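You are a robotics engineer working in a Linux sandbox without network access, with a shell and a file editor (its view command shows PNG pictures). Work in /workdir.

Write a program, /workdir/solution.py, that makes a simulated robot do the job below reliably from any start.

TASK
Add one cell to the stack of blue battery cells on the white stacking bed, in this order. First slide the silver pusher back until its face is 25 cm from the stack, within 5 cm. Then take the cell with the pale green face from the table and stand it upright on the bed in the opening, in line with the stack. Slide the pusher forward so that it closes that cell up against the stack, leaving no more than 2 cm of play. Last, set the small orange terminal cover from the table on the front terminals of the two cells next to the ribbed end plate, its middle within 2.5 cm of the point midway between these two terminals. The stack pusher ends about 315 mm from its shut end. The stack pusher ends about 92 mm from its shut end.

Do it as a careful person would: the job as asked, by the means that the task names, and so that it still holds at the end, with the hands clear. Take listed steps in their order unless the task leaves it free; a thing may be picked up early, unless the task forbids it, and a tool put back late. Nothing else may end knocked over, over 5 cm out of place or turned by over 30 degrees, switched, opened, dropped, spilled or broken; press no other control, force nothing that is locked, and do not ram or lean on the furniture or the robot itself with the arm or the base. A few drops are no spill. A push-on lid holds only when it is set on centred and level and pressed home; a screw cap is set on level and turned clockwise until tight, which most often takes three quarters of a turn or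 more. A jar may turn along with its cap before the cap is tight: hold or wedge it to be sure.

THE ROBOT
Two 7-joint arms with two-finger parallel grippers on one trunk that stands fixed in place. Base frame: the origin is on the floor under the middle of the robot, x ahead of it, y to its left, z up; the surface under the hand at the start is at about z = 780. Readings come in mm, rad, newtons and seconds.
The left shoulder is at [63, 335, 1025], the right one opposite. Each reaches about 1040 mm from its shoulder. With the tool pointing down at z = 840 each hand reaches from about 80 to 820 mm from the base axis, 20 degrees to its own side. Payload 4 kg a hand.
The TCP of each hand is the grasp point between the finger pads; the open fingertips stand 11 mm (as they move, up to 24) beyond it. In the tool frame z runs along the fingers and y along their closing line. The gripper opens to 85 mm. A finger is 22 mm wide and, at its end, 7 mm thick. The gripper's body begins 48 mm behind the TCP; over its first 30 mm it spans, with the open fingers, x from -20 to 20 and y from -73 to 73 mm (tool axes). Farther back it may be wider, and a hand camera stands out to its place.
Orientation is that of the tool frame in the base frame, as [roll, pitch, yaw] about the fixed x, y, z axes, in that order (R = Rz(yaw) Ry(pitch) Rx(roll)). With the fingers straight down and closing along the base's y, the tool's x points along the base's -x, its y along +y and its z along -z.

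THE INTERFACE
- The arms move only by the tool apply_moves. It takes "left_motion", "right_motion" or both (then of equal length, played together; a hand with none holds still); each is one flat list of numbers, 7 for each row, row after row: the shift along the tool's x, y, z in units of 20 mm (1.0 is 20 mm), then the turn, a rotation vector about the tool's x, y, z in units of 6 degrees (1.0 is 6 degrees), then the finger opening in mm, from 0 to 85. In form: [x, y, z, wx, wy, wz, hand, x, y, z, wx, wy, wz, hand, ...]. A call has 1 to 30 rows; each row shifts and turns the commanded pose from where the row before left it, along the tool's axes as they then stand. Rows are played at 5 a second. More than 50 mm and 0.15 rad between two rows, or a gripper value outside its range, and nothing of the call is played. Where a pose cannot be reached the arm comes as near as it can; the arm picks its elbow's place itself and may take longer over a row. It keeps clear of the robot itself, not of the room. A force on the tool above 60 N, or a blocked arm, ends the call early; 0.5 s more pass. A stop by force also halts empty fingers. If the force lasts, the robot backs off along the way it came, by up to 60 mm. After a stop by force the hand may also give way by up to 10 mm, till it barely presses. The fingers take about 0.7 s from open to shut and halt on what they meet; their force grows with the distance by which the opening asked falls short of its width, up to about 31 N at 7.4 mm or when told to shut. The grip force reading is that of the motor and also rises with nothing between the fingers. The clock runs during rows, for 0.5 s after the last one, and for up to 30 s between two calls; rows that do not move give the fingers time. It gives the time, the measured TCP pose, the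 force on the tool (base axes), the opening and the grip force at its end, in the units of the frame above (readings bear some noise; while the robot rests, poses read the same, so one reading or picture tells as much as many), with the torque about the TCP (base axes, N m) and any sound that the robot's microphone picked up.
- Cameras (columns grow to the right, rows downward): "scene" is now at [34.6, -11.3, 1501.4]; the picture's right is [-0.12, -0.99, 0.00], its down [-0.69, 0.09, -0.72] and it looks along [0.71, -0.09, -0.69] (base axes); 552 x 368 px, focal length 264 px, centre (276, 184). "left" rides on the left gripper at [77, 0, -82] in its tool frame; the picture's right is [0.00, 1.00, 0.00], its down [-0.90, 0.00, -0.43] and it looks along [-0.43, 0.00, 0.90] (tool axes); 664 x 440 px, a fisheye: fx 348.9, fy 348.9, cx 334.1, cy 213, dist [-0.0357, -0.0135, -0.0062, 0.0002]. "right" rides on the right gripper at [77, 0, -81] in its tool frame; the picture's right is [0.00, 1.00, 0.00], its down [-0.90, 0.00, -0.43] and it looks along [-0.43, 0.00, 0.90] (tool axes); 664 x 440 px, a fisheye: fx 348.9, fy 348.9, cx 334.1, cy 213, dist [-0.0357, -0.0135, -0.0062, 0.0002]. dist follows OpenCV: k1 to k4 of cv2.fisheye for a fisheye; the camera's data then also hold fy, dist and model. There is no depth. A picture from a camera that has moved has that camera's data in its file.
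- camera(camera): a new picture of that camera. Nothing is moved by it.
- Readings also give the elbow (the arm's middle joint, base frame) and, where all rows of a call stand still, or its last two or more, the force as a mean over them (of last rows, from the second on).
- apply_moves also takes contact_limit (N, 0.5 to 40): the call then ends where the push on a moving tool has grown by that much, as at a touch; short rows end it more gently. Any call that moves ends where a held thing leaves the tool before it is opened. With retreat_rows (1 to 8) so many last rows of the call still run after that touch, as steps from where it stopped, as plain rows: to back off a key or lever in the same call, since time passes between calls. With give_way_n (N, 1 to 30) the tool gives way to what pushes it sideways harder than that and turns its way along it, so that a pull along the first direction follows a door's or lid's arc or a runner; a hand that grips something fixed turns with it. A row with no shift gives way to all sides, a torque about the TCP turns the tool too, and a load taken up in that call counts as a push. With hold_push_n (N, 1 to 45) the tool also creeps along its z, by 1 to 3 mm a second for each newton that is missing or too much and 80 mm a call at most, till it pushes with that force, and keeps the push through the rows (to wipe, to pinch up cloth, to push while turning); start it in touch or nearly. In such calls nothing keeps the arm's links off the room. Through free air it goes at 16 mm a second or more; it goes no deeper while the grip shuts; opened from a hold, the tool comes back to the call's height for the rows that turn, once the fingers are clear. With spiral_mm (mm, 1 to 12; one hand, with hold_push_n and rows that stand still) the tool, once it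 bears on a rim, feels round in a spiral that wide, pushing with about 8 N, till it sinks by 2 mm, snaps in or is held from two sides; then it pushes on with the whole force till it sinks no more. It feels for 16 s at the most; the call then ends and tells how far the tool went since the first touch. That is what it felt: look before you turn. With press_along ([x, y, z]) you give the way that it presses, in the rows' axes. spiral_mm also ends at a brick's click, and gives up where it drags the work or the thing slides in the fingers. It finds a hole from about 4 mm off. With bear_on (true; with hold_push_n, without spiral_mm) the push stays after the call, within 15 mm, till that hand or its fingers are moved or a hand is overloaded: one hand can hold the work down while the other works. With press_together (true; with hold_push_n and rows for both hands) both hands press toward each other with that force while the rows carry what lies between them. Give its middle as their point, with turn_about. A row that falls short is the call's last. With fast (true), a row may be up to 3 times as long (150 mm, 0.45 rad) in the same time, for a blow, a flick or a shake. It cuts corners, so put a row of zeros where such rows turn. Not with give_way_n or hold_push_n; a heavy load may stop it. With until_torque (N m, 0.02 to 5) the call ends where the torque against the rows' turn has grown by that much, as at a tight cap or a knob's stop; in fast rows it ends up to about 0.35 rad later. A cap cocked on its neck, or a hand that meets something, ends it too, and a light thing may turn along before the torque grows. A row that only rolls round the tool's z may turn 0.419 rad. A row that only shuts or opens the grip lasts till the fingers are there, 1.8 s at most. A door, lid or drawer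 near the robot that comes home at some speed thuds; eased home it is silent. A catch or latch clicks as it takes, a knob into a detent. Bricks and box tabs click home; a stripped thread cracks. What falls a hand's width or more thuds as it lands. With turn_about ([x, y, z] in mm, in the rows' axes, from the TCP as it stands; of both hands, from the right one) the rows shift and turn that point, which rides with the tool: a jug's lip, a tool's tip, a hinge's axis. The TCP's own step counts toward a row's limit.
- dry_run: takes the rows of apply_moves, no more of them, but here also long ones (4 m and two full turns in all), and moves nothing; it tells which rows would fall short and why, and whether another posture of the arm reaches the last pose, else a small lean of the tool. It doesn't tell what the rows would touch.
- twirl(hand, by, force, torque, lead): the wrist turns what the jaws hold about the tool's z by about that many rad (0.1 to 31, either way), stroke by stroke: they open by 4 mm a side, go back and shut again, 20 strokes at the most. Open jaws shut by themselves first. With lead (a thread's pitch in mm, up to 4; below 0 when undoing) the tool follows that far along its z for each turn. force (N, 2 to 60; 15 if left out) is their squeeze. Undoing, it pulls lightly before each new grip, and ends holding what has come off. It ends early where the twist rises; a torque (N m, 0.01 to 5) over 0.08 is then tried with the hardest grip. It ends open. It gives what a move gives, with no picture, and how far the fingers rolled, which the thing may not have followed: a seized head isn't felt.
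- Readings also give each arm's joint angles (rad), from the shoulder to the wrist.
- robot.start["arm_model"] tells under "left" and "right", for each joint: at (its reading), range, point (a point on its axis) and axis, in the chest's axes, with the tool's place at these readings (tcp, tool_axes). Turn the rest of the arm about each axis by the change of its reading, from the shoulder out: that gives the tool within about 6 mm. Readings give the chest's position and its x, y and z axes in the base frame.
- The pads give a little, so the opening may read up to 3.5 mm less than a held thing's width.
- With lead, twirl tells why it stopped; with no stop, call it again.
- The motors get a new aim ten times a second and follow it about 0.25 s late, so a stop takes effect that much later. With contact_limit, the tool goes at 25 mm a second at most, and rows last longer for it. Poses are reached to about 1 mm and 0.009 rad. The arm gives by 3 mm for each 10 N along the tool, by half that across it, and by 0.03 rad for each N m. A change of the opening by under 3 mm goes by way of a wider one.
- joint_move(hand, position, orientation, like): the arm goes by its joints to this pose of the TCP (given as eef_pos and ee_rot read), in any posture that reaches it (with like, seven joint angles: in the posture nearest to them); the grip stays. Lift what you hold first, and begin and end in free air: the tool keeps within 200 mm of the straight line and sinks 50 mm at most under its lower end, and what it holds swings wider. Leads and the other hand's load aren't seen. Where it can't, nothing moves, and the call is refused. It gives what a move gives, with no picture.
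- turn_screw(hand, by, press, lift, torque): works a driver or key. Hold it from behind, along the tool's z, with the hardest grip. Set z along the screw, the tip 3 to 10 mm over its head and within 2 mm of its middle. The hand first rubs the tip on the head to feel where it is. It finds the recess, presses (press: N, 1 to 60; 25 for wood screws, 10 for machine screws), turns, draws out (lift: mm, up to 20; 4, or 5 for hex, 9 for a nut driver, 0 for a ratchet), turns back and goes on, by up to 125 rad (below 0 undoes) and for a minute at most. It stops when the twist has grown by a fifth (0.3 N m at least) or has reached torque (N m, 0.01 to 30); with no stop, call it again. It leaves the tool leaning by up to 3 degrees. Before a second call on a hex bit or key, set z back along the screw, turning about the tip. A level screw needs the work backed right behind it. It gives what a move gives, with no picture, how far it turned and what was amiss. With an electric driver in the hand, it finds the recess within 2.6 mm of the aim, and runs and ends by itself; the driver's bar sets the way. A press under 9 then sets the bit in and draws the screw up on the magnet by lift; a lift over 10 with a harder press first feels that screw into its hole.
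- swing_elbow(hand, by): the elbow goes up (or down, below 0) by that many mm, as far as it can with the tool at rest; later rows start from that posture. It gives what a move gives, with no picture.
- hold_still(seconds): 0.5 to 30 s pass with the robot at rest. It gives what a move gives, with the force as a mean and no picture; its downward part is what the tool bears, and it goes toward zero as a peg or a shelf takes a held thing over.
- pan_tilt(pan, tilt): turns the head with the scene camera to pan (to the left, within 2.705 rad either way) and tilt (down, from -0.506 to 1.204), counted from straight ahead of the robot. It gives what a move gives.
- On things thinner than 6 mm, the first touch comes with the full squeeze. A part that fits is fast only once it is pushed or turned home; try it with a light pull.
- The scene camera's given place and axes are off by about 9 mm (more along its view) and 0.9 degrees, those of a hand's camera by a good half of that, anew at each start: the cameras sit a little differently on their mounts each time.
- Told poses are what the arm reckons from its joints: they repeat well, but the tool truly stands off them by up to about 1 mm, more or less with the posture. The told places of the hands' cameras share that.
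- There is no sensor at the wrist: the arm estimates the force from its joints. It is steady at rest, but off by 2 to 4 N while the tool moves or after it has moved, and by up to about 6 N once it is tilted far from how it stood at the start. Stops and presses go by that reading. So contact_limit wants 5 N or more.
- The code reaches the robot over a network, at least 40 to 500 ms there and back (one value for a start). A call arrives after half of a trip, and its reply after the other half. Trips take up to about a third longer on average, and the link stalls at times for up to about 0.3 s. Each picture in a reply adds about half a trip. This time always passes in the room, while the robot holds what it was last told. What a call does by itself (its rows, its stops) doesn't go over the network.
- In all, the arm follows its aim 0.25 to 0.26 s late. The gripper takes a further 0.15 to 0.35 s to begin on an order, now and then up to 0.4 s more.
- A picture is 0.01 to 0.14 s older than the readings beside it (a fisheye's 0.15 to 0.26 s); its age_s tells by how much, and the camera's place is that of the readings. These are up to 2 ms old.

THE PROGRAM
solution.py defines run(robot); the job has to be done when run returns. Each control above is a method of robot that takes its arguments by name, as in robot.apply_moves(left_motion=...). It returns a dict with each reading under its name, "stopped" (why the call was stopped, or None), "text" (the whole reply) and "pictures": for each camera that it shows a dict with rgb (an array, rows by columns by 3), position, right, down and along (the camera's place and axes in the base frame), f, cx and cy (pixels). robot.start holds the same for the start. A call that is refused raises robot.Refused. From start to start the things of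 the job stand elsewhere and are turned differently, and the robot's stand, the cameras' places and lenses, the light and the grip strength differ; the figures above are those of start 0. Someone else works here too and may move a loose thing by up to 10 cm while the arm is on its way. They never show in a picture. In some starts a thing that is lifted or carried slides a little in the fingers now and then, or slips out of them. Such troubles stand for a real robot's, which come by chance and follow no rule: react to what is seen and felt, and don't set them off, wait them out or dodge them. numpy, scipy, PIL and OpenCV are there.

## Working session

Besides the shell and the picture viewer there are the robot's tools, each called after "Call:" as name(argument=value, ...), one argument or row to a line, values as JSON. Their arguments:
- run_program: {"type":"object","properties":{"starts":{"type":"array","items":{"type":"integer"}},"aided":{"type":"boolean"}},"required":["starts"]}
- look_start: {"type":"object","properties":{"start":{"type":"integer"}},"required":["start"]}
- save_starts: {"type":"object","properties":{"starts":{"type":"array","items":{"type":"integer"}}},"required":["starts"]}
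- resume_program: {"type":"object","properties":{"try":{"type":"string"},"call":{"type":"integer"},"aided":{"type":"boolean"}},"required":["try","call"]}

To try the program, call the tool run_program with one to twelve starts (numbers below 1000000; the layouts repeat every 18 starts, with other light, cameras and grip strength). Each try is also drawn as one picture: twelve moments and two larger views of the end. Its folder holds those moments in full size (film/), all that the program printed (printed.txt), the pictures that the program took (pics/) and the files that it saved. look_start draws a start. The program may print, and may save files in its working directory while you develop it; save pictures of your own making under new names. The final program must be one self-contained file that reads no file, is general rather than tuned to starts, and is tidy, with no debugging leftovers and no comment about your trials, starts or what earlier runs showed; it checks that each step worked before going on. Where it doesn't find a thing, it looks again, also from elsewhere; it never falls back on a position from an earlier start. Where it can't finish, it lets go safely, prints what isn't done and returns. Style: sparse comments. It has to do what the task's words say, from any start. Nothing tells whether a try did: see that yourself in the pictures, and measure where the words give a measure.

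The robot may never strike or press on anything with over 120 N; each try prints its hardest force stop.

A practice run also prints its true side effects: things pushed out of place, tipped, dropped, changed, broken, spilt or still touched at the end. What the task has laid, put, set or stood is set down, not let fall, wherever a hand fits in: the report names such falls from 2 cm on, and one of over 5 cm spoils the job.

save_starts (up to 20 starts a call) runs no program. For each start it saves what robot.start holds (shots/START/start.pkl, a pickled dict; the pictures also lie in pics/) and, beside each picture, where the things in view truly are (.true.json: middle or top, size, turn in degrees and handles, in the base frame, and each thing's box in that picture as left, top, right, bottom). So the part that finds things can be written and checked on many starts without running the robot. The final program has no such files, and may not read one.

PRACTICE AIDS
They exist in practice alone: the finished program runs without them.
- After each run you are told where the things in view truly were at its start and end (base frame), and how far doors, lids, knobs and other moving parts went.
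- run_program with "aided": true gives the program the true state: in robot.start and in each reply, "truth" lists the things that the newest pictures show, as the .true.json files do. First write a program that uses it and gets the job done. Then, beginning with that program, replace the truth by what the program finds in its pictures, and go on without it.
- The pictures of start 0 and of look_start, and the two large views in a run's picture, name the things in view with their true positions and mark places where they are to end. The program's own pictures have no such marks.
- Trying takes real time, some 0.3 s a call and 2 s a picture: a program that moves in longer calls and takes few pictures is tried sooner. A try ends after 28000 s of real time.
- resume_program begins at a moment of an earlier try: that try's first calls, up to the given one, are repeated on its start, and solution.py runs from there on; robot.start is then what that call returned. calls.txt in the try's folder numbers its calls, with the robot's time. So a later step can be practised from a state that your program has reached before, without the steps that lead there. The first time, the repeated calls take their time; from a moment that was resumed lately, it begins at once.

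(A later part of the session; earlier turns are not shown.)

```bash
cd /workdir; cat dev/p4_job.py; cat lg.sh build.sh; ls runs
```

```text
def find_pusher(hand, station, guess):
    """v of the pusher's face, seen from a little behind it."""
    for _ in range(5):
        beside, face = guess + 50, None
        if hand.go(*viewing(station.at(PAD_U, beside, 0), station.yaw, 20, 260)):
            face = pusher_face(hand.look(), station)
        log(" face", beside, face)  # DEV
        if face is not None and 15 < beside - face < 110:
            return face
        guess = (guess + 120) % 420 if face is None else face
    raise Failed("the pusher was not found")


def take_pusher(hand, station, guess):
    for _ in range(3):
        guess = find_pusher(hand, station, guess)
        p, R = station.at(RIB_U, guess + RIB_BEHIND_FACE, RIB_TOP), leaning(station.yaw, 30)
        hand.grip(50)
        if hand.go(p + 40 * UP, R) and hand.move((p, R), step=5, contact_limit=12):
            hand.grip(0)
            if 1.5 < hand.width < 10:
                return
        hand.let_go(45)
    raise Failed("the pusher's rib could not be gripped")


def slide_pusher(hand, station, face, within):
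    way = station.frame[1]
    if not hand.draw(way, station.origin @ way + face + RIB_BEHIND_FACE, within):
        log(" draw fell short")  # DEV


def open_pusher(hand, station):
    # The opening and the travel from the shut end are both given; aim between what they call for.
    by_opening = CELL_WIDTH / 2 + OPENING
    by_travel = station.cells[0] + SHUT_FROM_FIRST_CELL + OPEN_TRAVEL
    goal, face = np.clip((by_opening + by_travel) / 2, by_opening - 25, by_opening + 25), 150
    for _ in range(3):
        take_pusher(hand, station, face)
        slide_pusher(hand, station, goal, 2.0)
        hand.ease()
        hand.let_go(40)
        face = find_pusher(hand, station, goal)
        if abs(face - goal) < 15:
            return face
    raise Failed("the pusher would not slide back")


def gap_to_stack(view, station):
    """Gap between the new cell and the stack, by their terminals, or None."""
    gaps = []
    for u in (-TERMINAL_OUT, TERMINAL_OUT):
        v = station.of(find_terminals(view, patch(station.at(u, 50, 0), station.frame, 35, 75)))[:, 1]
        last, new = v[np.abs(v) < 6], v[v > CELL_WIDTH - 6]
        if len(last) and len(new):
            gaps.append(new[0] - last[0] - CELL_WIDTH)
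    log(" gaps", gaps)  # DEV
    return np.mean(gaps) if len(gaps) == 2 and np.ptp(gaps) < 5 else None


def close_pusher(hand, watcher, station, face):
    def measure():
        u, v, turn, slant, distance = WATCH
        gap = watcher.search(lambda view: gap_to_stack(view, station), station.at(u, v, 0), station.yaw + turn,
                             distance, angles=((0, slant), (5, slant + 10), (10, slant - 8)))
        if gap is None:
            raise Failed("the new cell was not seen beside the stack")
        return gap

    # Go as near to the given travel from the shut end as the allowed play lets.
    touching = 1.5 * CELL_WIDTH
    play = np.clip(station.cells[0] + SHUT_FROM_FIRST_CELL + CLOSED_TRAVEL - touching, 1.0, MOST_PLAY - 3)
    for _ in range(3):
        take_pusher(hand, station, face)
        slide_pusher(hand, station, touching + play + 8, 2.0)
        for _ in range(5):
            excess = measure() - play
            if excess < 0.8:
                break
            hand.rest(1)
            slide_pusher(hand, station, station.of(hand.p)[1] - RIB_BEHIND_FACE - min(excess, 15), 0.6)
        hand.ease()
        hand.let_go(40)
        gap = measure()
        if gap < MOST_PLAY - 0.8:
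            return
        face = touching + gap
    raise Failed("the pusher did not close the cell up")


# ---------------------------------------------------------------- the cell

def headings(yaw):
    """Both ways of facing along a line, the handier one for the right arm first."""
    return sorted((wrap(yaw - 70) + 70, wrap(yaw + 110) + 70), key=lambda heading: abs(heading - 70))


def locate_cell(hand, station, place):
    """Top middle and yaw of the loose cell if it stands upright at that place, or None."""
    if place == "table":
        for y in (80, -180, 300):
            middle = np.array([station.at(-500, 0, 0)[0], y, TABLE + CELL_HEIGHT])
            found = hand.search(lambda view: find_cell(view, middle, (320, 320), range(0, 180, 8)), middle, 70, 400,
                                angles=((0, 25), (30, 40), (-40, 20)))
            if found is not None:
                return found
        return None
    middle = station.at(-200, SLOT, LEDGE - BED) if place == "ledge" else station.at(0, SLOT, 0)
    yaws = station.yaw + np.array([0, -8, 8, -16, 16])
    return hand.search(lambda view: find_cell(view, middle, (220, 62), yaws), middle - 25 * station.frame[0],
                       station.yaw, 320, angles=((0, 30), (25, 42), (-20, 35)))


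def sees_terminal(hand, spot, yaw):
    dots = find_terminals(hand.look(), patch(spot, axes(yaw), 40, 25))
    log(" terminal", spot, dots - spot)  # DEV
    return any(np.linalg.norm(dots - spot, axis=1) < 5)


def grip_cell(hand, p, R):
    hand.move((p + 35 * UP, R))
    if hand.move((p, R), step=5, contact_limit=12):
        hand.grip(0)
        if abs(hand.width - CELL_WIDTH) < 4:
            return True
    hand.let_go(35)
    return False


def set_down(hand, p, R, spare=12.0):
    """Lowers what is held until it bears, at about that pose."""
    hand.move((p - spare * UP, R), step=2.5, contact_limit=10)


def carry_to_ledge(hand, station, top, yaw):
    for lean, heading in ((lean, heading) for lean in (50, 40, 25) for heading in headings(yaw)):
        # The gripper's body must stay above the cell's top.
        depth = min(48 * np.cos(np.radians(lean)) - 20 * np.sin(np.radians(lean)) - 8, 20)
        back = 8 * lean / 50
        p, R = top - back * axes(heading)[0] - depth * UP, leaning(heading, lean)
        goal, Q = station.at(LEDGE_FRONT + 28 - back, SLOT, LEDGE - BED - depth), leaning(station.yaw, lean)
        high = station.origin[2] + 12 + CELL_HEIGHT - depth
        way = [(p + (high - p[2]) * UP, R), (goal - 110 * station.frame[0] + (high - goal[2]) * UP, Q),
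               (goal + 30 * UP, Q)]
        if hand.arm.postures(p, R) and hand.go(p + HOVER * UP, R, afresh=True) and hand.reaches((p, R), *way):
            break
    else:
        raise Failed("the cell is out of reach")
    hand.grip(65)
    if not (sees_terminal(hand, top + TERMINAL_OUT * axes(heading)[0], heading) and grip_cell(hand, p, R)):
        return False
    carried = hand.shift(25 * UP, step=6) and hand.move(*way, step=25, turn=5)
    hand.look()  # DEV
    held = abs(hand.width - CELL_WIDTH) < 4
    if held and carried:
        set_down(hand, goal, Q)
    elif held:
        hand.move((hand.aim[0] + (high - hand.aim[0][2]) * UP, hand.aim[1]), way[0], (p + 30 * UP, R), step=15, turn=4)
        set_down(hand, p, R)
    hand.let_go()
    return held and carried


def slide_in(hand, station, top, yaw):
    """By its near end, slides the cell off the ledge, tips its far end on to the bed and lowers it in line."""
    lean, inset, depth = 45, 18.0, 20.0
    start = top + (inset - CELL_LENGTH / 2) * axes(yaw)[0] - depth * UP

    def holding(u, w, pitch):
        """Tool pose with the cell's far lower edge at u, w and its near end raised by the pitch."""
        tipped = Rot.from_euler("y", pitch, degrees=True).apply([inset - CELL_LENGTH, 0, CELL_HEIGHT - depth])
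        return station.at(*(tipped + [u, SLOT, w])), leaning(station.yaw, lean - pitch)

    span = FAR_RAIL + 14 - LEDGE_BACK
    pitch = np.degrees(np.arcsin((LEDGE - BED) / span))
    inside = LEDGE_BACK + 7 + CELL_LENGTH
    if not hand.go(start + HOVER * UP, leaning(yaw, lean)):
        raise Failed("the cell on the ledge is out of reach")
    hand.grip(55)
    if not (sees_terminal(hand, top - TERMINAL_OUT * axes(yaw)[0], yaw) and grip_cell(hand, start, leaning(yaw, lean))):
        return False
    # While the cell overhangs, the hand holds its near end down on the ledge.
    level = [holding(LEDGE_BACK + CELL_LENGTH / 2 + over, LEDGE - press, 0)
             for over, press in ((-20, 1), (10, 4), (35, 10), (span - CELL_LENGTH / 2, 17))]
    done = hand.move(*level, step=6, turn=2)
    hand.look()  # DEV
    done = done and hand.move(holding(LEDGE_BACK + span, BED, pitch), step=3, turn=1)
    hand.look()  # DEV
    done = done and hand.move(holding(LEDGE_BACK + span + 20, BED + 2, pitch), holding(inside - 2, BED + 2, pitch), step=8)
    hand.look()  # DEV
    done = done and hand.move(holding(inside, BED + 2, 1), step=4, turn=1)
    hand.look()  # DEV
    done = done and hand.move(holding(inside, BED, 0), step=2)
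    hand.look()  # DEV
    if done:
        hand.draw(station.frame[0], holding(CELL_LENGTH / 2 + 1, BED, 0)[0] @ station.frame[0], 1.0)
        hand.ease()
    hand.let_go()
    return done


def load_cell(hand, station):
    places = ["table", "ledge", "bed"]
    for _ in range(8):
        for place in places:
            found = locate_cell(hand, station, place)
            if found is not None:
                break
        else:
            raise Failed("the cell was not found standing upright")
        if place == "bed":
            log(" on bed", station.of(found[0]), found[1])  # DEV
            return
        if place == "table":
            places = ["ledge", "table", "bed"] if carry_to_ledge(hand, station, *found) else ["table", "ledge", "bed"]
        else:
            places = ["bed", "ledge", "table"] if slide_in(hand, station, *found) else ["ledge", "bed", "table"]
    raise Failed("the cell could not be stood on the bed")


# ---------------------------------------------------------------- the cover

def locate_cover(hand, station):
    for y in (-200, 80, -420):
        middle = np.array([station.at(-520, 0, 0)[0], y, TABLE + COVER_HEIGHT / 2])
        found = hand.search(lambda view: find_cover(view, middle, axes(0), (230, 280)), middle, 30, 430,
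                            angles=((0, 15), (50, 30)))
        if found is not None:
            return found
    raise Failed("the cover was not found")


def take_cover(hand, middle, yaw, lean, rise):
    for heading in headings(yaw + 90):
        R = leaning(heading, lean)
        if hand.go(middle + (rise + HOVER) * UP, R, afresh=True):
            break
    else:
        raise Failed("the cover is out of reach")
    hand.grip(72)
    for _ in range(4):
        found = find_cover(hand.look(), middle, axes(heading), (130, 130))
        log(" cover", found)  # DEV
        if found is None:
            return False
        moved, turn = np.linalg.norm(found[0] - middle), wrap(found[1] + 90 - heading, 180)
        middle, heading = found[0], heading + turn
        p, R = middle - 6 * axes(heading)[0] + rise * UP, leaning(heading, lean)
        if moved < 6 and abs(turn) < 6:
            hand.move((p + 25 * UP, R))
            if hand.move((p, R), step=4, contact_limit=10):
                hand.grip(0)
                if abs(hand.width - COVER_LENGTH) < 5 and hand.shift(25 * UP, step=8):
                    return True
            hand.let_go()
            return False
        hand.move((p + HOVER * UP, R))
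    return False


def fit_cover(hand, station):
    lean, rise = 30, 20.0
    goal = station.at(-TERMINAL_OUT, station.cells[:2].mean(), max(station.first_top, 0) + COVER_HEIGHT / 2)
    for _ in range(5):
        if not take_cover(hand, *locate_cover(hand, station), lean, rise):
            continue
        p, R = goal - 6 * station.frame[0] + rise * UP, leaning(station.yaw, lean)
        high = p[2] + 45
        hand.move((hand.aim[0] + (high - hand.aim[0][2]) * UP, hand.aim[1]), (p + 45 * UP, R), (p + 20 * UP, R), step=25, turn=5)
        hand.look()  # DEV
        if hand.width < COVER_WIDTH / 2:
            hand.let_go()
            continue
        set_down(hand, p, R, 7)
        hand.let_go(12)
        found = hand.search(lambda view: find_cover(view, goal, station.frame, (80, 80)), goal, station.yaw, 260)
        if found is not None and np.linalg.norm(found[0] - goal) < 15:
            return
    raise Failed("the cover could not be set on the terminals")


# ---------------------------------------------------------------- the job

def park(hand, afresh=False):
    hand.go(np.array([400, 480 * hand.arm.outward, CLEAR + 80]), leaning(0, 25), afresh)


def run(robot):
    left, right = Hand(robot, "left"), Hand(robot, "right")
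    to_do = ["slide the pusher back", "stand the cell on the bed", "close the cell up", "set the cover on"]
    try:
        park(left, afresh=True)
        station = survey(right)
        face = open_pusher(left, station)
        to_do.pop(0)
        park(left)
        load_cell(right, station)
        to_do.pop(0)
        u, v, turn, slant, distance = WATCH
        right.go(*viewing(station.at(u, v, 0), station.yaw + turn, slant, distance))
        close_pusher(left, right, station, face)
        to_do.pop(0)
        park(left)
        fit_cover(right, station)
        print("Done.")
    except (Failed, robot.Refused) as why:
        print(f"Stopped: {why}. Not done: {', '.join(to_do)}.")
    for hand in (left, right):
        if hand.opening == 0:
            hand.ease()
            hand.shift((TABLE + 20 - hand.p[2]) * UP, step=5, contact_limit=10)
            hand.let_go()
        park(hand)
#!/bin/sh
# lg.sh run from-pattern count
sed -n "/$2/,\$p" /workdir/runs/$1/log.txt | grep -v "dry every" | sed -E "s/\('stack pus', \[[^]]*\], ([-0-9.]+), None, None\)/P \1/; s/\('green-fac', /C /; s/\('terminal ', /T /; s/None, //g; s/\.0([],)])/\1/g; s/np.float64//g; s/array//g; s/ +/ /g" | cut -c1-175 | head -${3:-60}
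cd /workdir && cat dev/p0_head.py dev/p1_arm.py dev/p2_vis.py dev/p3_station.py dev/p4_job.py > solution.py && python -m py_compile solution.py && wc -l solution.py
002_start0
003_start0
004_start0
005_start0
006_start0
007_start0
008_start1
008_start16
008_start5
008_start8
009_start0
010_start0
011_start0
011_start16
012_start1
012_start16
012_start17
012_start2
012_start3
012_start4
012_start5
012_start8
```

```bash
cd /workdir; ./lg.sh 012_start2 "on bed" 400 | grep -n "" | sed -n '45,170p'
```

```text
45: . right 217.5 [ 278.4 -260.2 1088.4] off [ 0.4 -1.7 -1. ] F [3.1 1.2 2.4] w 85.3 [ 1.3 -0.9 0.2 2.3 -2.5 -1.1 2.4] 
46: . right 218.3 [ 278.8 -260.1 1088.6] off [ 0.8 -1.6 -0.8] F [2.3 0.5 1.4] w 85.3 [ 1.3 -0.9 0.2 2.3 -2.5 -1.1 2.4] 
47: truth [P 7.3, C [901, -34, 922], 0, 0), T [374, -167, 786], 146, 0)]
48: blob [ 373.4 -166.4 786. ] 25 46 0.92 [206.3 128.1 89.5]
49: found (([ 373.4, -166.4, 786. ]), (145.30486820463406))
50: go right [ 373.4 -166.4 896. ] 55 30
51: . right 226.9 [ 373.5 -166.5 1089.9] off [ 0.1 -0.1 -0.1] F [1.6 2.4 1.1] w 85.3 [ 1.3 -0.3 0.8 2. -0. 0.9 0.5] 
52: . right 229.3 [ 373.6 -166.9 896.1] off [ 0.2 -0.5 0.1] F [0.6 1.1 2.4] w 85.3 [ 2.3 -0.4 2. 2.5 -0.2 0.1 0.9] 
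53: . right 230.9 [ 373.5 -166.8 896. ] off [ 0.1 -0.4 0. ] F [0.8 0.7 2.2] w 72.0 [ 2.3 -0.4 2. 2.5 -0.2 0.1 0.9] 
54: . right 231.8 [ 373.5 -166.9 896. ] off [ 0.1 -0.5 0. ] F [1. 0.9 2.2] w 72.0 [ 2.3 -0.4 2. 2.5 -0.2 0.1 0.9] 
55: truth [P 7.3, C [901, -34, 922], 0, 0), T [374, -167, 786], 146, 0)]
56: blob [ 373.3 -167.5 786. ] 26 47 0.99 [198.5 112.8 58.1]
57: cover (([ 373.3, -167.5, 786. ]), (145.3048682046341))
58: . right 233.5 [ 371.6 -169.1 863.7] off [ 1.8 3.3 32.7] F [1.4 1.8 3.3] w 72.0 [ 2.5 -0.5 2.2 2.5 -0.1 -0. 0.9] 
59: . right 238.8 [ 373.9 -169.1 838.9] off [ 4.1 3.3 32.9] F [2.4 0. 2.2] w 72.0 [ 3.1 -0.4 3. 2.5 1.3 -0.4 -0.4] 
60: . right 241.1 [ 373.8 -169.2 839.1] off [ 4. 3.2 33.1] F [ 2.4 -0.6 2.7] w 0.0 [ 3.1 -0.4 3. 2.5 1.3 -0.4 -0.4] 
61: . right 243.1 [ 373.8 -169.2 839.1] off [ 4. 3.2 33.1] F [ 2.3 -1.1 2.1] w 20.0 [ 3.1 -0.4 3. 2.5 1.3 -0.4 -0.4] 
62: . right 244.5 [ 372.8 -169.3 883.6] off [ 3. 3.1 32.6] F [ 0.5 -0.8 -0.2] w 20.0 [ 2.9 -0.2 2.8 2.5 1.9 -0.3 -1.1] 
63: . right 246.8 [ 372.1 -169. 1122.7] off [ 2.3 3.4 32.7] F [3. 1. 0.2] w 85.3 [ 2.4 0.3 2.6 1.9 2.5 -1.3 -1.9] 
64: . right 247.8 [ 372.3 -168.8 1122.8] off [ 2.5 3.6 32.8] F [1.6 1. 0.3] w 85.3 [ 2.4 0.3 2.6 1.9 2.5 -1.3 -1.9] 
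65: go right [ 278. -258.5 1089.4] 30 40
66: . right 251.4 [ 279.1 -258.6 1089.2] off [ 1.1 -0.1 -0.2] F [0.8 1.4 1.1] w 85.3 [ 1.6 0.7 3.1 2.3 2.4 -1.8 -1.2] 
67: . right 252.2 [ 279.1 -258.7 1089.3] off [ 1.1 -0.2 -0.1] F [0.5 1.3 1.3] w 85.3 [ 1.6 0.7 3.1 2.3 2.4 -1.8 -1.2] 
68: truth [P 7.3, C [901, -34, 922], 0, 0), T [374, -167, 786], 146, 0)]
69: blob [ 374.3 -166.4 786. ] 26 46 0.92 [221. 137.3 96.4]
70: found (([ 374.3, -166.4, 786. ]), (146.30995354062392))
71: go right [ 374.3 -166.4 896. ] 56 30
72: . right 261.4 [ 374. -166.4 1090.4] off [-0.3 -0. 0.4] F [2.6 1.4 0.7] w 85.3 [ 1.3 -0.4 0.8 2. 0. 0.9 0.5] 
73: . right 263.8 [ 374.1 -166. 896. ] off [-0.2 0.4 0. ] F [ 1.7 -0.6 1.1] w 85.3 [ 2.3 -0.4 1.9 2.5 0.1 0.1 0.7] 
74: . right 265.4 [ 374. -166. 896.] off [-0.3 0.4 0. ] F [ 1. -0.2 1.5] w 72.3 [ 2.3 -0.4 1.9 2.5 0.1 0.1 0.7] 
75: . right 266.2 [ 374. -166. 896.] off [-0.3 0.4 0. ] F [ 1.1 -0.3 1.5] w 72.3 [ 2.3 -0.4 1.9 2.5 0.1 0.1 0.7] 
76: truth [P 7.3, C [901, -34, 922], 0, 0), T [374, -167, 786], 146, 0)]
77: blob [ 372.8 -167.8 786. ] 26 47 0.97 [212.8 121.2 62.2]
78: cover (([ 372.8, -167.8, 786. ]), (146.30995354062398))
79: . right 268.1 [ 371.7 -169.7 859.6] off [ 2.3 3.1 28.6] F [2.5 1.6 1.4] w 72.3 [ 2.5 -0.5 2.2 2.5 0.4 -0.1 0.4] 
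80: . right 270.7 [ 373.5 -169.5 835.5] off [ 4.1 3.3 29.5] F [2.5 0.8 1.7] w 72.3 [ 3.1 -0.4 3. 2.5 1.3 -0.4 -0.4] 
81: . right 272.8 [ 373.5 -169.5 835.6] off [ 4.1 3.3 29.6] F [1.7 1. 1.7] w 0.0 [ 3.1 -0.4 3. 2.5 1.3 -0.4 -0.4] 
82: . right 274.8 [ 373.5 -169.5 835.6] off [ 4.1 3.3 29.6] F [1.9 0.7 1.9] w 20.0 [ 3.1 -0.4 3. 2.5 1.3 -0.4 -0.4] 
83: . right 276.2 [ 372.2 -170.1 879.7] off [ 2.8 2.7 28.7] F [1.7 0.3 0.2] w 20.0 [ 2.8 -0.2 2.8 2.5 1.8 -0.3 -1. ] 
84: . right 278.6 [ 371.8 -169.9 1118.4] off [ 2.4 2.9 28.4] F [ 0.7 1.4 -1.1] w 85.3 [ 2.4 0.3 2.6 1.9 2.5 -1.3 -1.8] 
85: . right 279.6 [ 371.9 -169.7 1118.4] off [ 2.5 3.1 28.4] F [ 0. 2. -0.4] w 85.3 [ 2.4 0.3 2.6 1.9 2.5 -1.3 -1.8] 
86: go right [ 278. -258.5 1089.4] 30 40
87: . right 282.3 [ 278.7 -258.7 1090.3] off [ 0.7 -0.2 0.9] F [1.1 1. 0.9] w 85.3 [ 1.6 0.7 3.1 2.3 2.4 -1.8 -1.2] 
88: . right 283.1 [ 278.7 -258.8 1090.4] off [ 0.7 -0.3 1. ] F [1.6 0.4 1.1] w 85.3 [ 1.7 0.7 3.1 2.3 2.4 -1.8 -1.2] 
89: truth [P 7.3, C [901, -34, 922], 0, 0), T [374, -167, 786], 146, 0)]
90: blob [ 374. -166.2 786. ] 25 45 0.92 [210.6 130.2 91.1]
91: found (([ 374. , -166.2, 786. ]), (145.61966702251252))
92: go right [ 374. -166.2 896. ] 56 30
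93: . right 295.3 [ 373.6 -166. 1089.9] off [-0.4 0.2 -0.1] F [ 1.9 0.8 -0.1] w 85.3 [ 1.3 -0.3 0.8 2. 0. 0.9 0.5] 
94: . right 297.8 [ 373.5 -166.3 896. ] off [-0.5 -0.1 0. ] F [ 1.6 -0.3 1.2] w 85.3 [ 2.3 -0.4 1.9 2.5 0. 0.1 0.7] 
95: . right 299.4 [ 373.4 -166.3 895.9] off [-0.6 -0.1 -0.1] F [ 1.4 -0.7 0.8] w 72.3 [ 2.3 -0.4 2. 2.5 0. 0.1 0.7] 
96: . right 300.1 [ 373.4 -166.3 895.9] off [-0.6 -0.1 -0.1] F [ 1.6 -0.2 0.8] w 72.3 [ 2.3 -0.4 2. 2.5 0. 0.1 0.7] 
97: truth [P 7.3, C [901, -34, 922], 0, 0), T [374, -167, 786], 146, 0)]
98: blob [ 373.4 -167.1 786. ] 26 48 0.94 [219. 125.4 65.9]
99: cover (([ 373.4, -167.1, 786. ]), (145.61966702251257))
100: . right 306.3 [ 372.6 -170.9 842.9] off [ 2.6 1.1 11.9] F [1.2 0.9 2.4] w 72.3 [ 3.1 -0.4 3. 2.5 1.4 -0.4 -0.5] 
101: . right 307.9 [ 374.7 -170.8 828.8] off [ 4.7 1.2 22.8] F [ 1.9 -0.4 2.1] w 72.3 [ 3.1 -0.4 3. 2.5 1.2 -0.4 -0.3] 
102: . right 310.1 [ 374.6 -170.8 828.9] off [ 4.6 1.2 22.9] F [1.3 0. 2.1] w 0.0 [ 3.1 -0.4 3. 2.5 1.2 -0.4 -0.3] 
103: . right 312.1 [ 374.6 -170.8 828.9] off [ 4.6 1.2 22.9] F [1.2 0.2 1.9] w 20.0 [ 3.1 -0.4 3. 2.5 1.2 -0.4 -0.3] 
104: . right 313.5 [ 376. -170.6 874.4] off [ 6. 1.4 23.4] F [1.6 0.2 0.4] w 20.0 [ 2.8 -0.3 2.7 2.5 1.9 -0.3 -1. ] 
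105: . right 315.8 [ 378.9 -170.2 1112.7] off [ 8.9 1.8 22.7] F [ 2.7 0.2 -0.4] w 85.3 [ 2.4 0.3 2.6 1.9 2.5 -1.2 -1.9] 
106: . right 316.8 [ 379.1 -170. 1112.7] off [ 9.1 2. 22.7] F [ 2.2 0.3 -0.5] w 85.3 [ 2.4 0.2 2.6 1.9 2.5 -1.2 -1.9] 
107: go right [ 278. -258.5 1089.4] 30 40
108: . right 319.6 [ 277.4 -258. 1089.1] off [-0.6 0.5 -0.3] F [4.1 0.2 0.8] w 85.3 [ 1.6 0.7 3.1 2.3 2.4 -1.8 -1.2] 
109: . right 320.4 [ 277.4 -258.1 1089.2] off [-0.6 0.4 -0.2] F [ 4.1 -0.1 0.7] w 85.3 [ 1.6 0.7 3.1 2.3 2.4 -1.8 -1.2] 
110: truth [P 7.3, C [901, -34, 922], 0, 0), T [374, -167, 786], 146, 0)]
111: blob [ 374.3 -166.2 786. ] 25 45 0.93 [217.4 135. 94.5]
112: found (([ 374.3, -166.2, 786. ]), (146.30995392836076))
113: go right [ 374.3 -166.2 896. ] 56 30
114: . right 331.0 [ 374.2 -166.1 1090.2] off [-0.1 0.1 0.2] F [2.1 0.7 1.5] w 85.3 [ 1.3 -0.4 0.8 2. 0. 0.9 0.5] 
115: . right 333.4 [ 373.9 -166.3 895.7] off [-0.4 -0.1 -0.3] F [2.1 0.6 2.5] w 85.3 [ 2.3 -0.4 2. 2.5 0. 0.1 0.7] 
116: . right 335.0 [ 373.8 -166.3 895.7] off [-0.5 -0.1 -0.3] F [1.8 0.4 2.2] w 72.0 [ 2.3 -0.4 2. 2.5 0. 0.1 0.7] 
117: . right 335.8 [ 373.8 -166.3 895.7] off [-0.5 -0.1 -0.3] F [1.5 0.5 1.8] w 72.0 [ 2.3 -0.4 2. 2.5 0. 0.1 0.7] 
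118: truth [P 7.3, C [901, -34, 922], 0, 0), T [374, -167, 786], 146, 0)]
119: blob [ 373.3 -166.7 786. ] 26 47 0.98 [209.7 119.7 62.6]
120: cover (([ 373.3, -166.7, 786. ]), (146.30995392836076))
121: . right 337.0 [ 371.9 -169.2 859.5] off [ 1.9 2.5 28.5] F [ 2.7 -0.8 2.5] w 72.0 [ 2.5 -0.5 2.2 2.5 0.1 -0. 0.8] 
122: . right 341.7 [ 373.7 -168.8 835.1] off [ 3.7 2.9 29.1] F [2. 0. 2.] w 72.0 [ 3.1 -0.4 3. 2.5 1.3 -0.4 -0.4] 
123: . right 344.0 [ 373.7 -168.8 835.3] off [ 3.7 2.9 29.3] F [ 2.1 -0.1 2.1] w 0.0 [ 3.1 -0.4 3. 2.5 1.3 -0.4 -0.4] 
124: . right 346.0 [ 373.7 -168.8 835.3] off [ 3.7 2.9 29.3] F [1.9 0. 2.5] w 20.0 [ 3.1 -0.4 3. 2.5 1.3 -0.4 -0.4] 
125: . right 347.4 [ 371.9 -169.3 879.7] off [ 1.9 2.4 28.7] F [1.6 1.8 0.6] w 20.0 [ 2.8 -0.3 2.7 2.5 1.9 -0.3 -1. ] 
126: . right 349.7 [ 372.4 -169.7 1117.7] off [ 2.4 2. 27.7] F [ 1.4 0.8 -0.2] w 85.3 [ 2.4 0.3 2.6 1.9 2.5 -1.3 -1.8] 
127: . right 350.7 [ 372.6 -169.3 1117.7] off [ 2.6 2.4 27.7] F [1.2 0.6 0.7] w 85.3 [ 2.4 0.3 2.6 1.9 2.5 -1.3 -1.8] 
128: go right [ 278. -258.5 1089.4] 30 40
129: . right 353.4 [ 277.7 -258.4 1090.8] off [-0.3 0.1 1.4] F [2.9 0.3 1.4] w 85.3 [ 1.6 0.7 3.1 2.3 2.4 -1.8 -1.2] 
130: . right 354.2 [ 277.7 -258.5 1090.9] off [-0.3 -0. 1.5] F [2.5 0.3 1.1] w 85.3 [ 1.6 0.7 3.1 2.3 2.4 -1.8 -1.2] 
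131: truth [P 7.3, C [901, -34, 922], 0, 0), T [374, -167, 786], 146, 0)]
132: blob [ 374. -166. 786.] 25 46 0.92 [224.4 139.7 98.2]
133: found (([ 374., -166., 786.]), (146.309911279748))
134: go right [ 374. -166. 896.] 56 30
135: . right 364.7 [ 373.5 -166. 1090.7] off [-0.5 0. 0.7] F [2.5 1.5 2.4] w 85.3 [ 1.3 -0.4 0.8 2. 0. 0.9 0.5] 
136: . right 367.0 [ 373.7 -165.9 895.6] off [-0.3 0.1 -0.4] F [1.2 0. 0.6] w 85.3 [ 2.3 -0.4 2. 2.5 -0. 0.1 0.8] 
137: . right 368.6 [ 373.6 -166.1 895.5] off [-0.4 -0.1 -0.5] F [2.6 0.3 2.1] w 72.0 [ 2.3 -0.4 2. 2.5 -0. 0.1 0.8] 
138: . right 369.4 [ 373.7 -166.1 895.5] off [-0.3 -0.1 -0.5] F [2.6 0.1 2.2] w 72.0 [ 2.3 -0.4 2. 2.5 -0. 0.1 0.8] 
139: truth [P 7.3, C [901, -34, 922], 0, 0), T [374, -167, 786], 146, 0)]
140: blob [ 372.5 -167.4 786. ] 26 47 0.98 [216.2 123.4 63.8]
141: cover (([ 372.5, -167.4, 786. ]), (146.30991127974798))
142: . right 374.7 [ 372. -170.9 842.5] off [ 2.8 1.5 11.5] F [ 2.2 -0.2 2.5] w 72.0 [ 3.1 -0.4 3. 2.5 -1.8 0.4 2.7] 
143: . right 376.3 [ 373.6 -170.8 829.1] off [ 4.4 1.6 23.1] F [0.9 0.6 2.2] w 72.0 [ 3.1 -0.4 3. 2.5 -1.9 0.4 2.8] 
144: . right 378.5 [ 374.1 -171.1 828.8] off [ 4.9 1.3 22.8] F [ 1.6 -1.2 2.1] w 0.0 [ 3.1 -0.4 3. 2.5 -1.9 0.4 2.8] 
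145: . right 380.3 [ 374.1 -171.2 828.8] off [ 4.9 1.2 22.8] F [ 1.6 -1.1 2.1] w 20.0 [ 3.1 -0.4 3. 2.5 -1.9 0.4 2.8] 
146: . right 381.8 [ 375. -171.6 874.1] off [ 5.8 0.8 23.1] F [ 1. 1.2 -0.4] w 20.0 [ 2.7 -0.3 2.6 2.5 -1.3 0.3 2.1] 
147: . right 384.1 [ 377.6 -170.5 1112.9] off [ 8.4 1.9 22.9] F [0.6 0.3 0.7] w 85.3 [ 2.5 0.2 2.6 1.9 -0.6 1.2 1.3] 
148: . right 385.1 [ 377.9 -170.3 1112.9] off [ 8.7 2.1 22.9] F [ 0.5 -0.3 0.2] w 85.3 [ 2.5 0.2 2.6 1.9 -0.6 1.2 1.3] 
149: go left [ 400. 480. 1170.] 0 25
150: . left 386.4 [ 400.3 479.8 1170.9] off [ 0.3 -0.2 0.9] F [0.5 1.1 0. ] w 84.8 [-0.1 -0.2 0.4 1.7 -0.1 1.2 0.6] 
151: go right [ 400. -480. 1170.] 0 25
152: . right 389.3 [ 400.4 -480. 1170.7] off [0.4 0. 0.7] F [2.3 2.3 0.4] w 85.3 [ 1.8 0.2 2.7 1.7 -0.4 1.3 0.9] 
```

```bash
cd /workdir; ./lg.sh 012_start8 "on bed" 400 | grep -n "" | sed -n '40,140p'
```

```text
40: gaps [(16.167729146778584), (16.10698822885753)]
41: found 16.137358687818057
42: go left [ 400. 480. 1170.] 0 25
43: . left 232.9 [ 401. 479.6 1171.8] off [ 1. -0.4 1.8] F [ 1.1 0.8 -0.8] w 84.7 [-0.1 -0.2 0.4 1.7 -0.2 1.2 0.6] 
44: go right [ 279.1 -258.5 1089.4] 30 40
45: . right 236.8 [ 278.4 -257.3 1088. ] off [-0.7 1.2 -1.4] F [ 0. -2.1 -3.7] w 85.1 [ 0.7 -0.8 0.2 2.3 0.2 0.9 -0. ] 
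46: . right 237.7 [ 278.6 -257.3 1088.2] off [-0.5 1.2 -1.2] F [ 0.4 -2.2 -3.3] w 85.1 [ 0.7 -0.8 0.2 2.3 0.2 0.8 -0. ] 
47: truth [P 7.3, C [900, -84, 922], 180, 0), T [342, -201, 786], 23, 0)]
48: blob [ 341.3 -201.7 786. ] 24 43 0.85 [227. 172.9 148. ]
49: found (([ 341.3, -201.7, 786. ]), (25.016888587110994))
50: go right [ 341.3 -201.7 896. ] 115 30
51: . right 244.2 [ 341.1 -201.8 1089.7] off [-0.2 -0.1 -0.3] F [-1.4 -3.7 -0.5] w 85.1 [ 1.9 -0.4 1.6 1.8 -0.1 1.4 1.7] 
52: . right 246.6 [ 340.6 -201.4 896.2] off [-0.7 0.3 0.2] F [-1. -2.6 0.8] w 85.1 [ 2.3 -0.7 2. 2.1 0.1 0.8 1.7] 
53: . right 248.1 [ 340.6 -201.5 896.2] off [-0.7 0.2 0.2] F [-1. -2.5 0.8] w 72.6 [ 2.3 -0.7 2. 2.1 0.1 0.8 1.7] 
54: . right 249.0 [ 340.6 -201.5 896.2] off [-0.7 0.2 0.2] F [-0.8 -2.7 0.8] w 72.6 [ 2.3 -0.7 2. 2.1 0.1 0.8 1.7] 
55: truth [P 7.3, C [900, -84, 922], 180, 0), T [342, -201, 786], 23, 0)]
56: blob [ 342.2 -202.4 786. ] 26 47 0.94 [202.4 133. 91.6]
57: cover (([ 342.2, -202.4, 786. ]), (-154.983111412889))
58: . right 250.5 [ 344.7 -207.5 830. ] off [ 0. 0.3 -1. ] F [-1.3 -1.2 -1.2] w 72.6 [ 2.4 -0.8 2.2 2.2 0.2 0.7 1.7] 
59: . right 252.6 [ 345. -207.2 806.3] off [0.3 0.6 0.3] F [-0.4 -2.2 0.7] w 72.6 [ 2.4 -0.8 2.2 2.2 0.3 0.6 1.7] 
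60: . right 254.6 [ 345. -207.7 806.5] off [0.3 0.1 0.5] F [-0.1 -2.2 0.2] w 47.1 [ 2.4 -0.8 2.2 2.2 0.3 0.6 1.7] 
61: . right 256.1 [ 345.2 -208. 831.1] off [ 0.5 -0.2 0.1] F [ 0.1 -2.3 -1.6] w 47.1 [ 2.4 -0.8 2.1 2.2 0.3 0.7 1.7] 
62: . right 261.2 [ 540.4 -213.5 1043.7] off [0. 0. 0.] F [-1.1 -2. -1. ] w 0.0 [ 2.3 -0.4 2.1 1.7 -0.1 0.9 1. ] stopped in row 21 (right hand): the held thing left the tool; the
63: . right 262.2 [ 540.4 -213.9 1044.1] off [ 0. -0.4 0.4] F [-0.3 -1.5 -1.4] w 0.0 [ 2.3 -0.4 2.1 1.7 -0.1 0.9 1. ] 
64: truth [P 7.3, C [900, -84, 922], 180, 0), T [480, -352, 786], -35, 0)]
65: . right 264.4 [ 540.3 -213.9 1044.1] off [-0.1 -0.4 0.4] F [ 0.1 -1.8 -1.2] w 20.1 [ 2.3 -0.4 2.1 1.7 -0.1 0.9 1. ] 
66: . right 266.0 [ 540.8 -213.7 1088.4] off [ 0.4 -0.2 -0.3] F [-0.7 -3.6 -4. ] w 20.1 [ 2.3 -0.4 2.1 1.6 -0.1 1. 1. ] 
67: . right 267.9 [ 540.7 -213.8 1088.6] off [ 0.3 -0.3 -0.1] F [-0.5 -4.4 -3.7] w 85.1 [ 2.3 -0.4 2.1 1.6 -0.1 1.1 1. ] 
68: go right [ 279.1 -258.5 1089.4] 30 40
69: . right 271.6 [ 279.8 -259.6 1089.4] off [ 0.7 -1.1 0. ] F [-0.9 -0.1 -1.8] w 85.1 [ 1.7 0.7 3.1 2.3 -0.7 1.8 1.9] 
70: . right 272.6 [ 279.8 -259.6 1089.5] off [ 0.7 -1.1 0.1] F [-0.8 0.1 -2. ] w 85.1 [ 1.7 0.7 3.1 2.3 -0.7 1.8 1.9] 
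71: truth [P 7.3, C [900, -84, 922], 180, 0), T [480, -352, 786], -35, 0)]
72: blob [ 480.6 -352.3 786. ] 26 49 0.92 [240.3 149.6 82.9]
73: found (([ 480.6, -352.3, 786. ]), (146.30992265082344))
74: go right [ 480.6 -352.3 896. ] 56 30
75: . right 282.3 [ 480.3 -352.2 1090.2] off [-0.3 0.1 0.2] F [-1.5 -2.6 -2.8] w 85.1 [-0.6 0.2 -0.3 1.7 -0.5 1.2 1.5] 
76: . right 284.7 [ 483.5 -352.9 902.3] off [ 2.9 -0.6 6.3] F [ 0.1 -1.8 10.5] w 86.3 [-0.7 0.4 -0.3 2. -0.6 0.7 1.9] 
77: . right 287.1 [ 485.2 -356.5 905.4] off [ 4.6 -4.2 9.4] F [ 1.3 -2.7 17.9] w 75.6 [-0.7 0.4 -0.3 2. -0.7 0.7 1.9] 
78: . right 288.0 [ 485.2 -356.5 905.4] off [ 4.6 -4.2 9.4] F [ 1.4 -3. 18.1] w 75.6 [-0.7 0.4 -0.3 2. -0.7 0.7 1.9] 
79: truth [P 7.3, C [900, -84, 922], 180, 0), T [480, -352, 786], -35, 0)]
80: blob [ 479.8 -351.7 786. ] 26 47 0.94 [233.6 157.7 111.8]
81: cover (([ 479.8, -351.7, 786. ]), (144.33498637500855))
82: . right 289.6 [ 502.7 -361.3 888.9] off [0. 0. 0.] F [-1.7 -1.3 1.1] w 74.9 [-0.7 0.5 -0.4 2.1 -0.7 0.5 2. ] stopped in row 2 (right hand): the force on the tool passed its l
83: . right 290.9 [ 506.9 -364.2 893.1] off [0. 0. 0.] F [-1.6 -2.4 2.6] w 75.6 [-0.7 0.4 -0.4 2.1 -0.7 0.5 2. ] stopped in row 3 (right hand): the force on the tool changed by a
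84: . right 292.4 [ 505.4 -363.2 894.7] off [-1.5 1. 1.6] F [-4.6 -2.2 5.8] w 84.0 [-0.7 0.4 -0.4 2.1 -0.7 0.5 2. ] 
85: . right 294.0 [ 506.9 -363.6 937.4] off [ 0. 0.6 -0.7] F [-0.4 -3.2 -0.4] w 85.1 [-0.7 0.3 -0.3 2. -0.6 0.6 1.9] 
86: . right 295.5 [ 507.1 -364.3 1089.4] off [ 0.2 -0.1 -0.6] F [-1.2 -2.1 -1.9] w 85.1 [-0.6 0.1 -0.3 1.7 -0.5 1.1 1.6] 
87: . right 296.6 [ 507.2 -364. 1089.4] off [ 0.3 0.2 -0.6] F [-0.8 -1. -0.7] w 85.1 [-0.6 0.1 -0.3 1.7 -0.5 1.1 1.6] 
88: go right [ 279.1 -258.5 1089.4] 30 40
89: . right 299.4 [ 279.1 -258.8 1089.1] off [-0. -0.3 -0.3] F [-1.6 -3. -1.5] w 85.1 [-0.8 -0.7 -0. 2.3 -0.7 1.3 1.4] 
90: . right 300.3 [ 279.2 -258.9 1089.1] off [ 0.1 -0.4 -0.3] F [-1.6 -2.9 -2.3] w 85.1 [-0.8 -0.7 -0. 2.3 -0.7 1.3 1.4] 
91: truth [P 7.3, C [900, -84, 922], 180, 0), T [480, -352, 786], -35, 0)]
92: blob [ 480.2 -352.3 786. ] 26 49 0.92 [236.7 147.2 81. ]
93: found (([ 480.2, -352.3, 786. ]), (146.30993738561943))
94: go right [ 480.2 -352.3 896. ] 56 30
95: . right 303.8 [ 480.4 -352.3 1089.7] off [ 0.2 0. -0.3] F [-1.3 -0.9 -2.1] w 85.1 [-0.6 0.2 -0.2 1.7 -0.5 1.2 1.5] 
96: . right 306.1 [ 483.3 -353.1 902.1] off [ 3.1 -0.8 6.1] F [ 0.1 -2.7 12.2] w 86.3 [-0.7 0.4 -0.3 2. -0.7 0.7 1.9] 
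97: . right 308.4 [ 484.9 -356.6 905.3] off [ 4.7 -4.3 9.3] F [ 2.7 -6.4 16.2] w 75.6 [-0.7 0.4 -0.3 2.1 -0.7 0.7 1.9] 
98: . right 309.3 [ 484.9 -356.6 905.3] off [ 4.7 -4.3 9.3] F [ 2.8 -6.4 16.2] w 75.6 [-0.7 0.4 -0.3 2.1 -0.7 0.7 1.9] 
99: truth [P 7.3, C [900, -84, 922], 180, 0), T [480, -352, 786], -35, 0)]
100: blob [ 480. -352.1 786. ] 26 47 0.94 [229.6 155.1 110.8]
101: cover (([ 480. , -352.1, 786. ]), (144.52002243212308))
102: . right 311.0 [ 503.8 -362.5 890.5] off [0. 0. 0.] F [-2.4 -0.9 -0.7] w 75.2 [-0.7 0.4 -0.4 2.1 -0.7 0.5 2. ] stopped in row 2 (right hand): the force on the tool passed its 
103: . right 312.5 [ 505. -362.8 892.5] off [0. 0. 0.] F [-0.1 -0.7 2.9] w 75.6 [-0.7 0.4 -0.4 2.1 -0.7 0.5 2. ] stopped in row 3 (right hand): the force on the tool changed by as
104: . right 313.8 [ 503.1 -362. 894.2] off [-1.9 0.8 1.7] F [-6.2 -0.4 6.9] w 83.2 [-0.7 0.4 -0.4 2.1 -0.7 0.5 2. ] 
105: . right 315.3 [ 505.5 -362.8 936. ] off [ 0.5 0. -1.5] F [-0.7 -3.3 -3.7] w 85.1 [-0.7 0.4 -0.3 2. -0.6 0.7 1.8] 
106: . right 316.9 [ 506.7 -364.6 1088.5] off [ 1.7 -1.8 -1.5] F [-0.4 -2.7 -0.1] w 85.1 [-0.6 0.2 -0.3 1.7 -0.5 1.1 1.6] 
107: . right 318.0 [ 506.9 -364.5 1088.2] off [ 1.9 -1.7 -1.8] F [-0.2 -2.5 -0.7] w 85.1 [-0.6 0.2 -0.3 1.7 -0.5 1.1 1.6] 
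108: go right [ 279.1 -258.5 1089.4] 30 40
109: . right 320.7 [ 278.9 -257.7 1090.4] off [-0.2 0.8 1. ] F [ 0.7 -1.8 -2.3] w 85.1 [-0.8 -0.7 -0. 2.3 -0.7 1.3 1.4] 
110: . right 321.7 [ 279.1 -257.9 1090.4] off [-0. 0.6 1. ] F [ 0.3 -2.3 -2.6] w 85.1 [-0.8 -0.7 -0. 2.3 -0.7 1.3 1.4] 
111: truth [P 7.3, C [900, -84, 922], 180, 0), T [480, -352, 786], -35, 0)]
112: blob [ 480.6 -352.2 786. ] 26 49 0.91 [231. 143.4 78.2]
113: found (([ 480.6, -352.2, 786. ]), (144.4623346383162))
114: go right [ 480.6 -352.2 896. ] 54 30
115: . right 325.1 [ 481.2 -351.7 1090. ] off [0.6 0.6 0. ] F [-1.6 -3.7 -1.3] w 85.1 [-0.6 0.2 -0.2 1.7 -0.5 1.2 1.5] 
116: . right 327.5 [ 483.7 -353.3 902.2] off [ 3.1 -1.1 6.2] F [ 2.3 -0.7 12.5] w 85.9 [-0.6 0.4 -0.3 2.1 -0.7 0.7 1.9] 
117: . right 329.7 [ 484.8 -356.3 905.6] off [ 4.2 -4.1 9.6] F [ 1.4 -6.1 17. ] w 75.6 [-0.6 0.4 -0.3 2.1 -0.7 0.6 1.9] 
118: . right 330.6 [ 484.8 -356.3 905.6] off [ 4.2 -4.1 9.6] F [ 1.6 -6.1 17.2] w 75.6 [-0.6 0.4 -0.3 2.1 -0.7 0.6 1.9] 
119: truth [P 7.3, C [900, -84, 922], 180, 0), T [480, -352, 786], -35, 0)]
120: blob [ 479.5 -352.1 786. ] 25 46 0.99 [245.4 165.2 116.5]
121: cover (([ 479.5, -352.1, 786. ]), (144.4623346383162))
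122: . right 332.2 [ 503.3 -362.9 891.5] off [0. 0. 0.] F [-2.5 -2.5 0.5] w 76.0 [-0.7 0.4 -0.3 2.1 -0.7 0.5 2. ] stopped in row 2 (right hand): the force on the tool passed its l
123: . right 333.5 [ 505.2 -364.8 894.3] off [0. 0. 0.] F [-1.1 -4.6 1.9] w 75.6 [-0.7 0.4 -0.3 2.1 -0.7 0.5 2. ] stopped in row 3 (right hand): the force on the tool changed by a
124: . right 336.1 [ 503.9 -364.7 896. ] off [-1.3 0.1 1.7] F [-2.8 -2.2 3.8] w 84.7 [-0.7 0.4 -0.3 2.1 -0.8 0.5 2. ] 
125: . right 337.6 [ 503.9 -363.2 937.9] off [-1.3 1.6 -1.4] F [-2.2 -1.3 -1.9] w 85.1 [-0.6 0.3 -0.3 2. -0.7 0.7 1.9] 
126: . right 339.2 [ 506.3 -365.1 1088.5] off [ 1.1 -0.3 -1.5] F [-1.1 -1.5 -2.9] w 85.1 [-0.6 0.2 -0.2 1.7 -0.5 1.1 1.6] 
127: . right 340.3 [ 506.4 -365.1 1088.4] off [ 1.2 -0.3 -1.6] F [-2.1 -1.7 -2.3] w 85.1 [-0.6 0.2 -0.2 1.7 -0.5 1.1 1.6] 
128: go right [ 279.1 -258.5 1089.4] 30 40
129: . right 343.1 [ 279.3 -258.8 1088.7] off [ 0.2 -0.3 -0.7] F [-1.1 -2.2 -2.6] w 85.1 [-0.7 -0.7 -0. 2.3 -0.7 1.3 1.4] 
130: . right 344.0 [ 279.5 -258.9 1088.7] off [ 0.4 -0.4 -0.7] F [-1.3 -2.2 -2.7] w 85.1 [-0.7 -0.7 -0. 2.3 -0.7 1.3 1.4] 
131: truth [P 7.3, C [900, -84, 922], 180, 0), T [480, -352, 786], -35, 0)]
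132: blob [ 480.6 -352.3 786. ] 26 49 0.92 [233.6 145.5 80.3]
133: found (([ 480.6, -352.3, 786. ]), (146.30992265082344))
134: go right [ 480.6 -352.3 896. ] 56 30
135: . right 347.7 [ 480.3 -351.9 1090. ] off [-0.3 0.4 0. ] F [-2.4 -2.5 -1.6] w 85.1 [-0.6 0.2 -0.3 1.7 -0.5 1.2 1.5] 
136: . right 350.1 [ 483.9 -352.6 901.8] off [ 3.3 -0.3 5.8] F [ 2.5 -0.5 10.9] w 86.3 [-0.7 0.4 -0.3 2. -0.6 0.7 1.9] 
137: . right 352.3 [ 485.6 -356.6 905.3] off [ 5. -4.3 9.3] F [ 5.2 -4.4 17.6] w 74.9 [-0.7 0.4 -0.3 2. -0.7 0.7 1.9] 
138: . right 353.2 [ 485.6 -356.6 905.3] off [ 5. -4.3 9.3] F [ 5. -4.5 17.7] w 74.9 [-0.7 0.4 -0.3 2. -0.7 0.7 1.9] 
139: truth [P 7.3, C [900, -84, 922], 180, 0), T [480, -352, 786], -35, 0)]
140: blob [ 479.8 -352.2 786. ] 26 47 0.93 [233. 156.8 110.7]
```

```bash
cd /workdir; ls runs/012_start8 runs/012_start8/film; cat runs/012_start8/printed.txt; grep -n -i "force\|block" runs/012_start8/log.txt | cut -c1-300; tail -30 runs/012_start8/calls.txt | cut -c1-200
```

```text
runs/012_start8:
calls.txt
film
film.png
log.txt
pics
printed.txt
solution.py

runs/012_start8/film:
00_0s.png
01_25s.png
02_51s.png
03_72s.png
04_92s.png
05_123s.png
06_145s.png
07_180s.png
08_211s.png
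09_249s.png
10_315s.png
11_367s.png
Stopped: the cover could not be set on the terminals. Not done: set the cover on.
109:   . right 126.2 [671.6 -46.5 999.5] off [0. 0. 0.] F [ 2.2 -1.8 -9.8] w 26.2 [ 0.8  0.5  0.3  1.7  1.1  0.4 -1.6] stopped in row 12 (right hand): the force on the tool changed by as much as was asked; the commanded pose now lies on the row's line, as far along as the tool got
258:   . right 289.6 [ 502.7 -361.3  888.9] off [0. 0. 0.] F [-1.7 -1.3  1.1] w 74.9 [-0.7  0.5 -0.4  2.1 -0.7  0.5  2. ] stopped in row 2 (right hand): the force on the tool passed its limit at 85 N (the readings are from after the stop); the commanded pose is now the measured one
259:   . right 290.9 [ 506.9 -364.2  893.1] off [0. 0. 0.] F [-1.6 -2.4  2.6] w 75.6 [-0.7  0.4 -0.4  2.1 -0.7  0.5  2. ] stopped in row 3 (right hand): the force on the tool changed by as much as was asked; the commanded pose now lies on the row's line, as far along as the tool got
280:   . right 311.0 [ 503.8 -362.5  890.5] off [0. 0. 0.] F [-2.4 -0.9 -0.7] w 75.2 [-0.7  0.4 -0.4  2.1 -0.7  0.5  2. ] stopped in row 2 (right hand): the force on the tool passed its limit at 86 N (the readings are from after the stop); the commanded pose is now the measured one
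281:   . right 312.5 [ 505.  -362.8  892.5] off [0. 0. 0.] F [-0.1 -0.7  2.9] w 75.6 [-0.7  0.4 -0.4  2.1 -0.7  0.5  2. ] stopped in row 3 (right hand): the force on the tool changed by as much as was asked; the commanded pose now lies on the row's line, as far along as the tool got
302:   . right 332.2 [ 503.3 -362.9  891.5] off [0. 0. 0.] F [-2.5 -2.5  0.5] w 76.0 [-0.7  0.4 -0.3  2.1 -0.7  0.5  2. ] stopped in row 2 (right hand): the force on the tool passed its limit at 71 N (the readings are from after the stop); the commanded pose is now the measured one
303:   . right 333.5 [ 505.2 -364.8  894.3] off [0. 0. 0.] F [-1.1 -4.6  1.9] w 75.6 [-0.7  0.4 -0.3  2.1 -0.7  0.5  2. ] stopped in row 3 (right hand): the force on the tool changed by as much as was asked; the commanded pose now lies on the row's line, as far along as the tool got
324:   . right 354.8 [ 502.8 -361.4  891.4] off [0. 0. 0.] F [-0.8 -2.8  2.1] w 75.6 [-0.7  0.5 -0.4  2.1 -0.7  0.5  2. ] stopped in row 2 (right hand): the force on the tool passed its limit at 70 N (the readings are from after the stop); the commanded pose is now the measured one
325:   . right 356.0 [ 503.3 -363.1  893.3] off [0. 0. 0.] F [-0.7 -4.2  2.7] w 76.4 [-0.7  0.5 -0.4  2.1 -0.7  0.5  2. ] stopped in row 3 (right hand): the force on the tool changed by as much as was asked; the commanded pose now lies on the row's line, as far along as the tool got
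216 327.5 s apply_moves
217 329.7 s apply_moves
218 330.6 s apply_moves
219 330.8 s camera
220 332.2 s apply_moves
221 333.5 s apply_moves
222 336.1 s apply_moves
223 337.6 s apply_moves
224 339.2 s apply_moves
225 340.3 s apply_moves
226 340.5 s dry_run
227 343.1 s apply_moves
228 344.0 s apply_moves
229 344.3 s camera
230 347.7 s joint_move
231 347.9 s dry_run
232 350.1 s apply_moves
233 352.3 s apply_moves
234 353.2 s apply_moves
235 353.4 s camera
236 354.8 s apply_moves
237 356.0 s apply_moves
238 358.4 s apply_moves
239 359.9 s apply_moves
240 361.5 s apply_moves
241 362.6 s apply_moves
242 362.8 s dry_run
243 364.2 s apply_moves
244 364.4 s dry_run
245 367.3 s apply_moves
```

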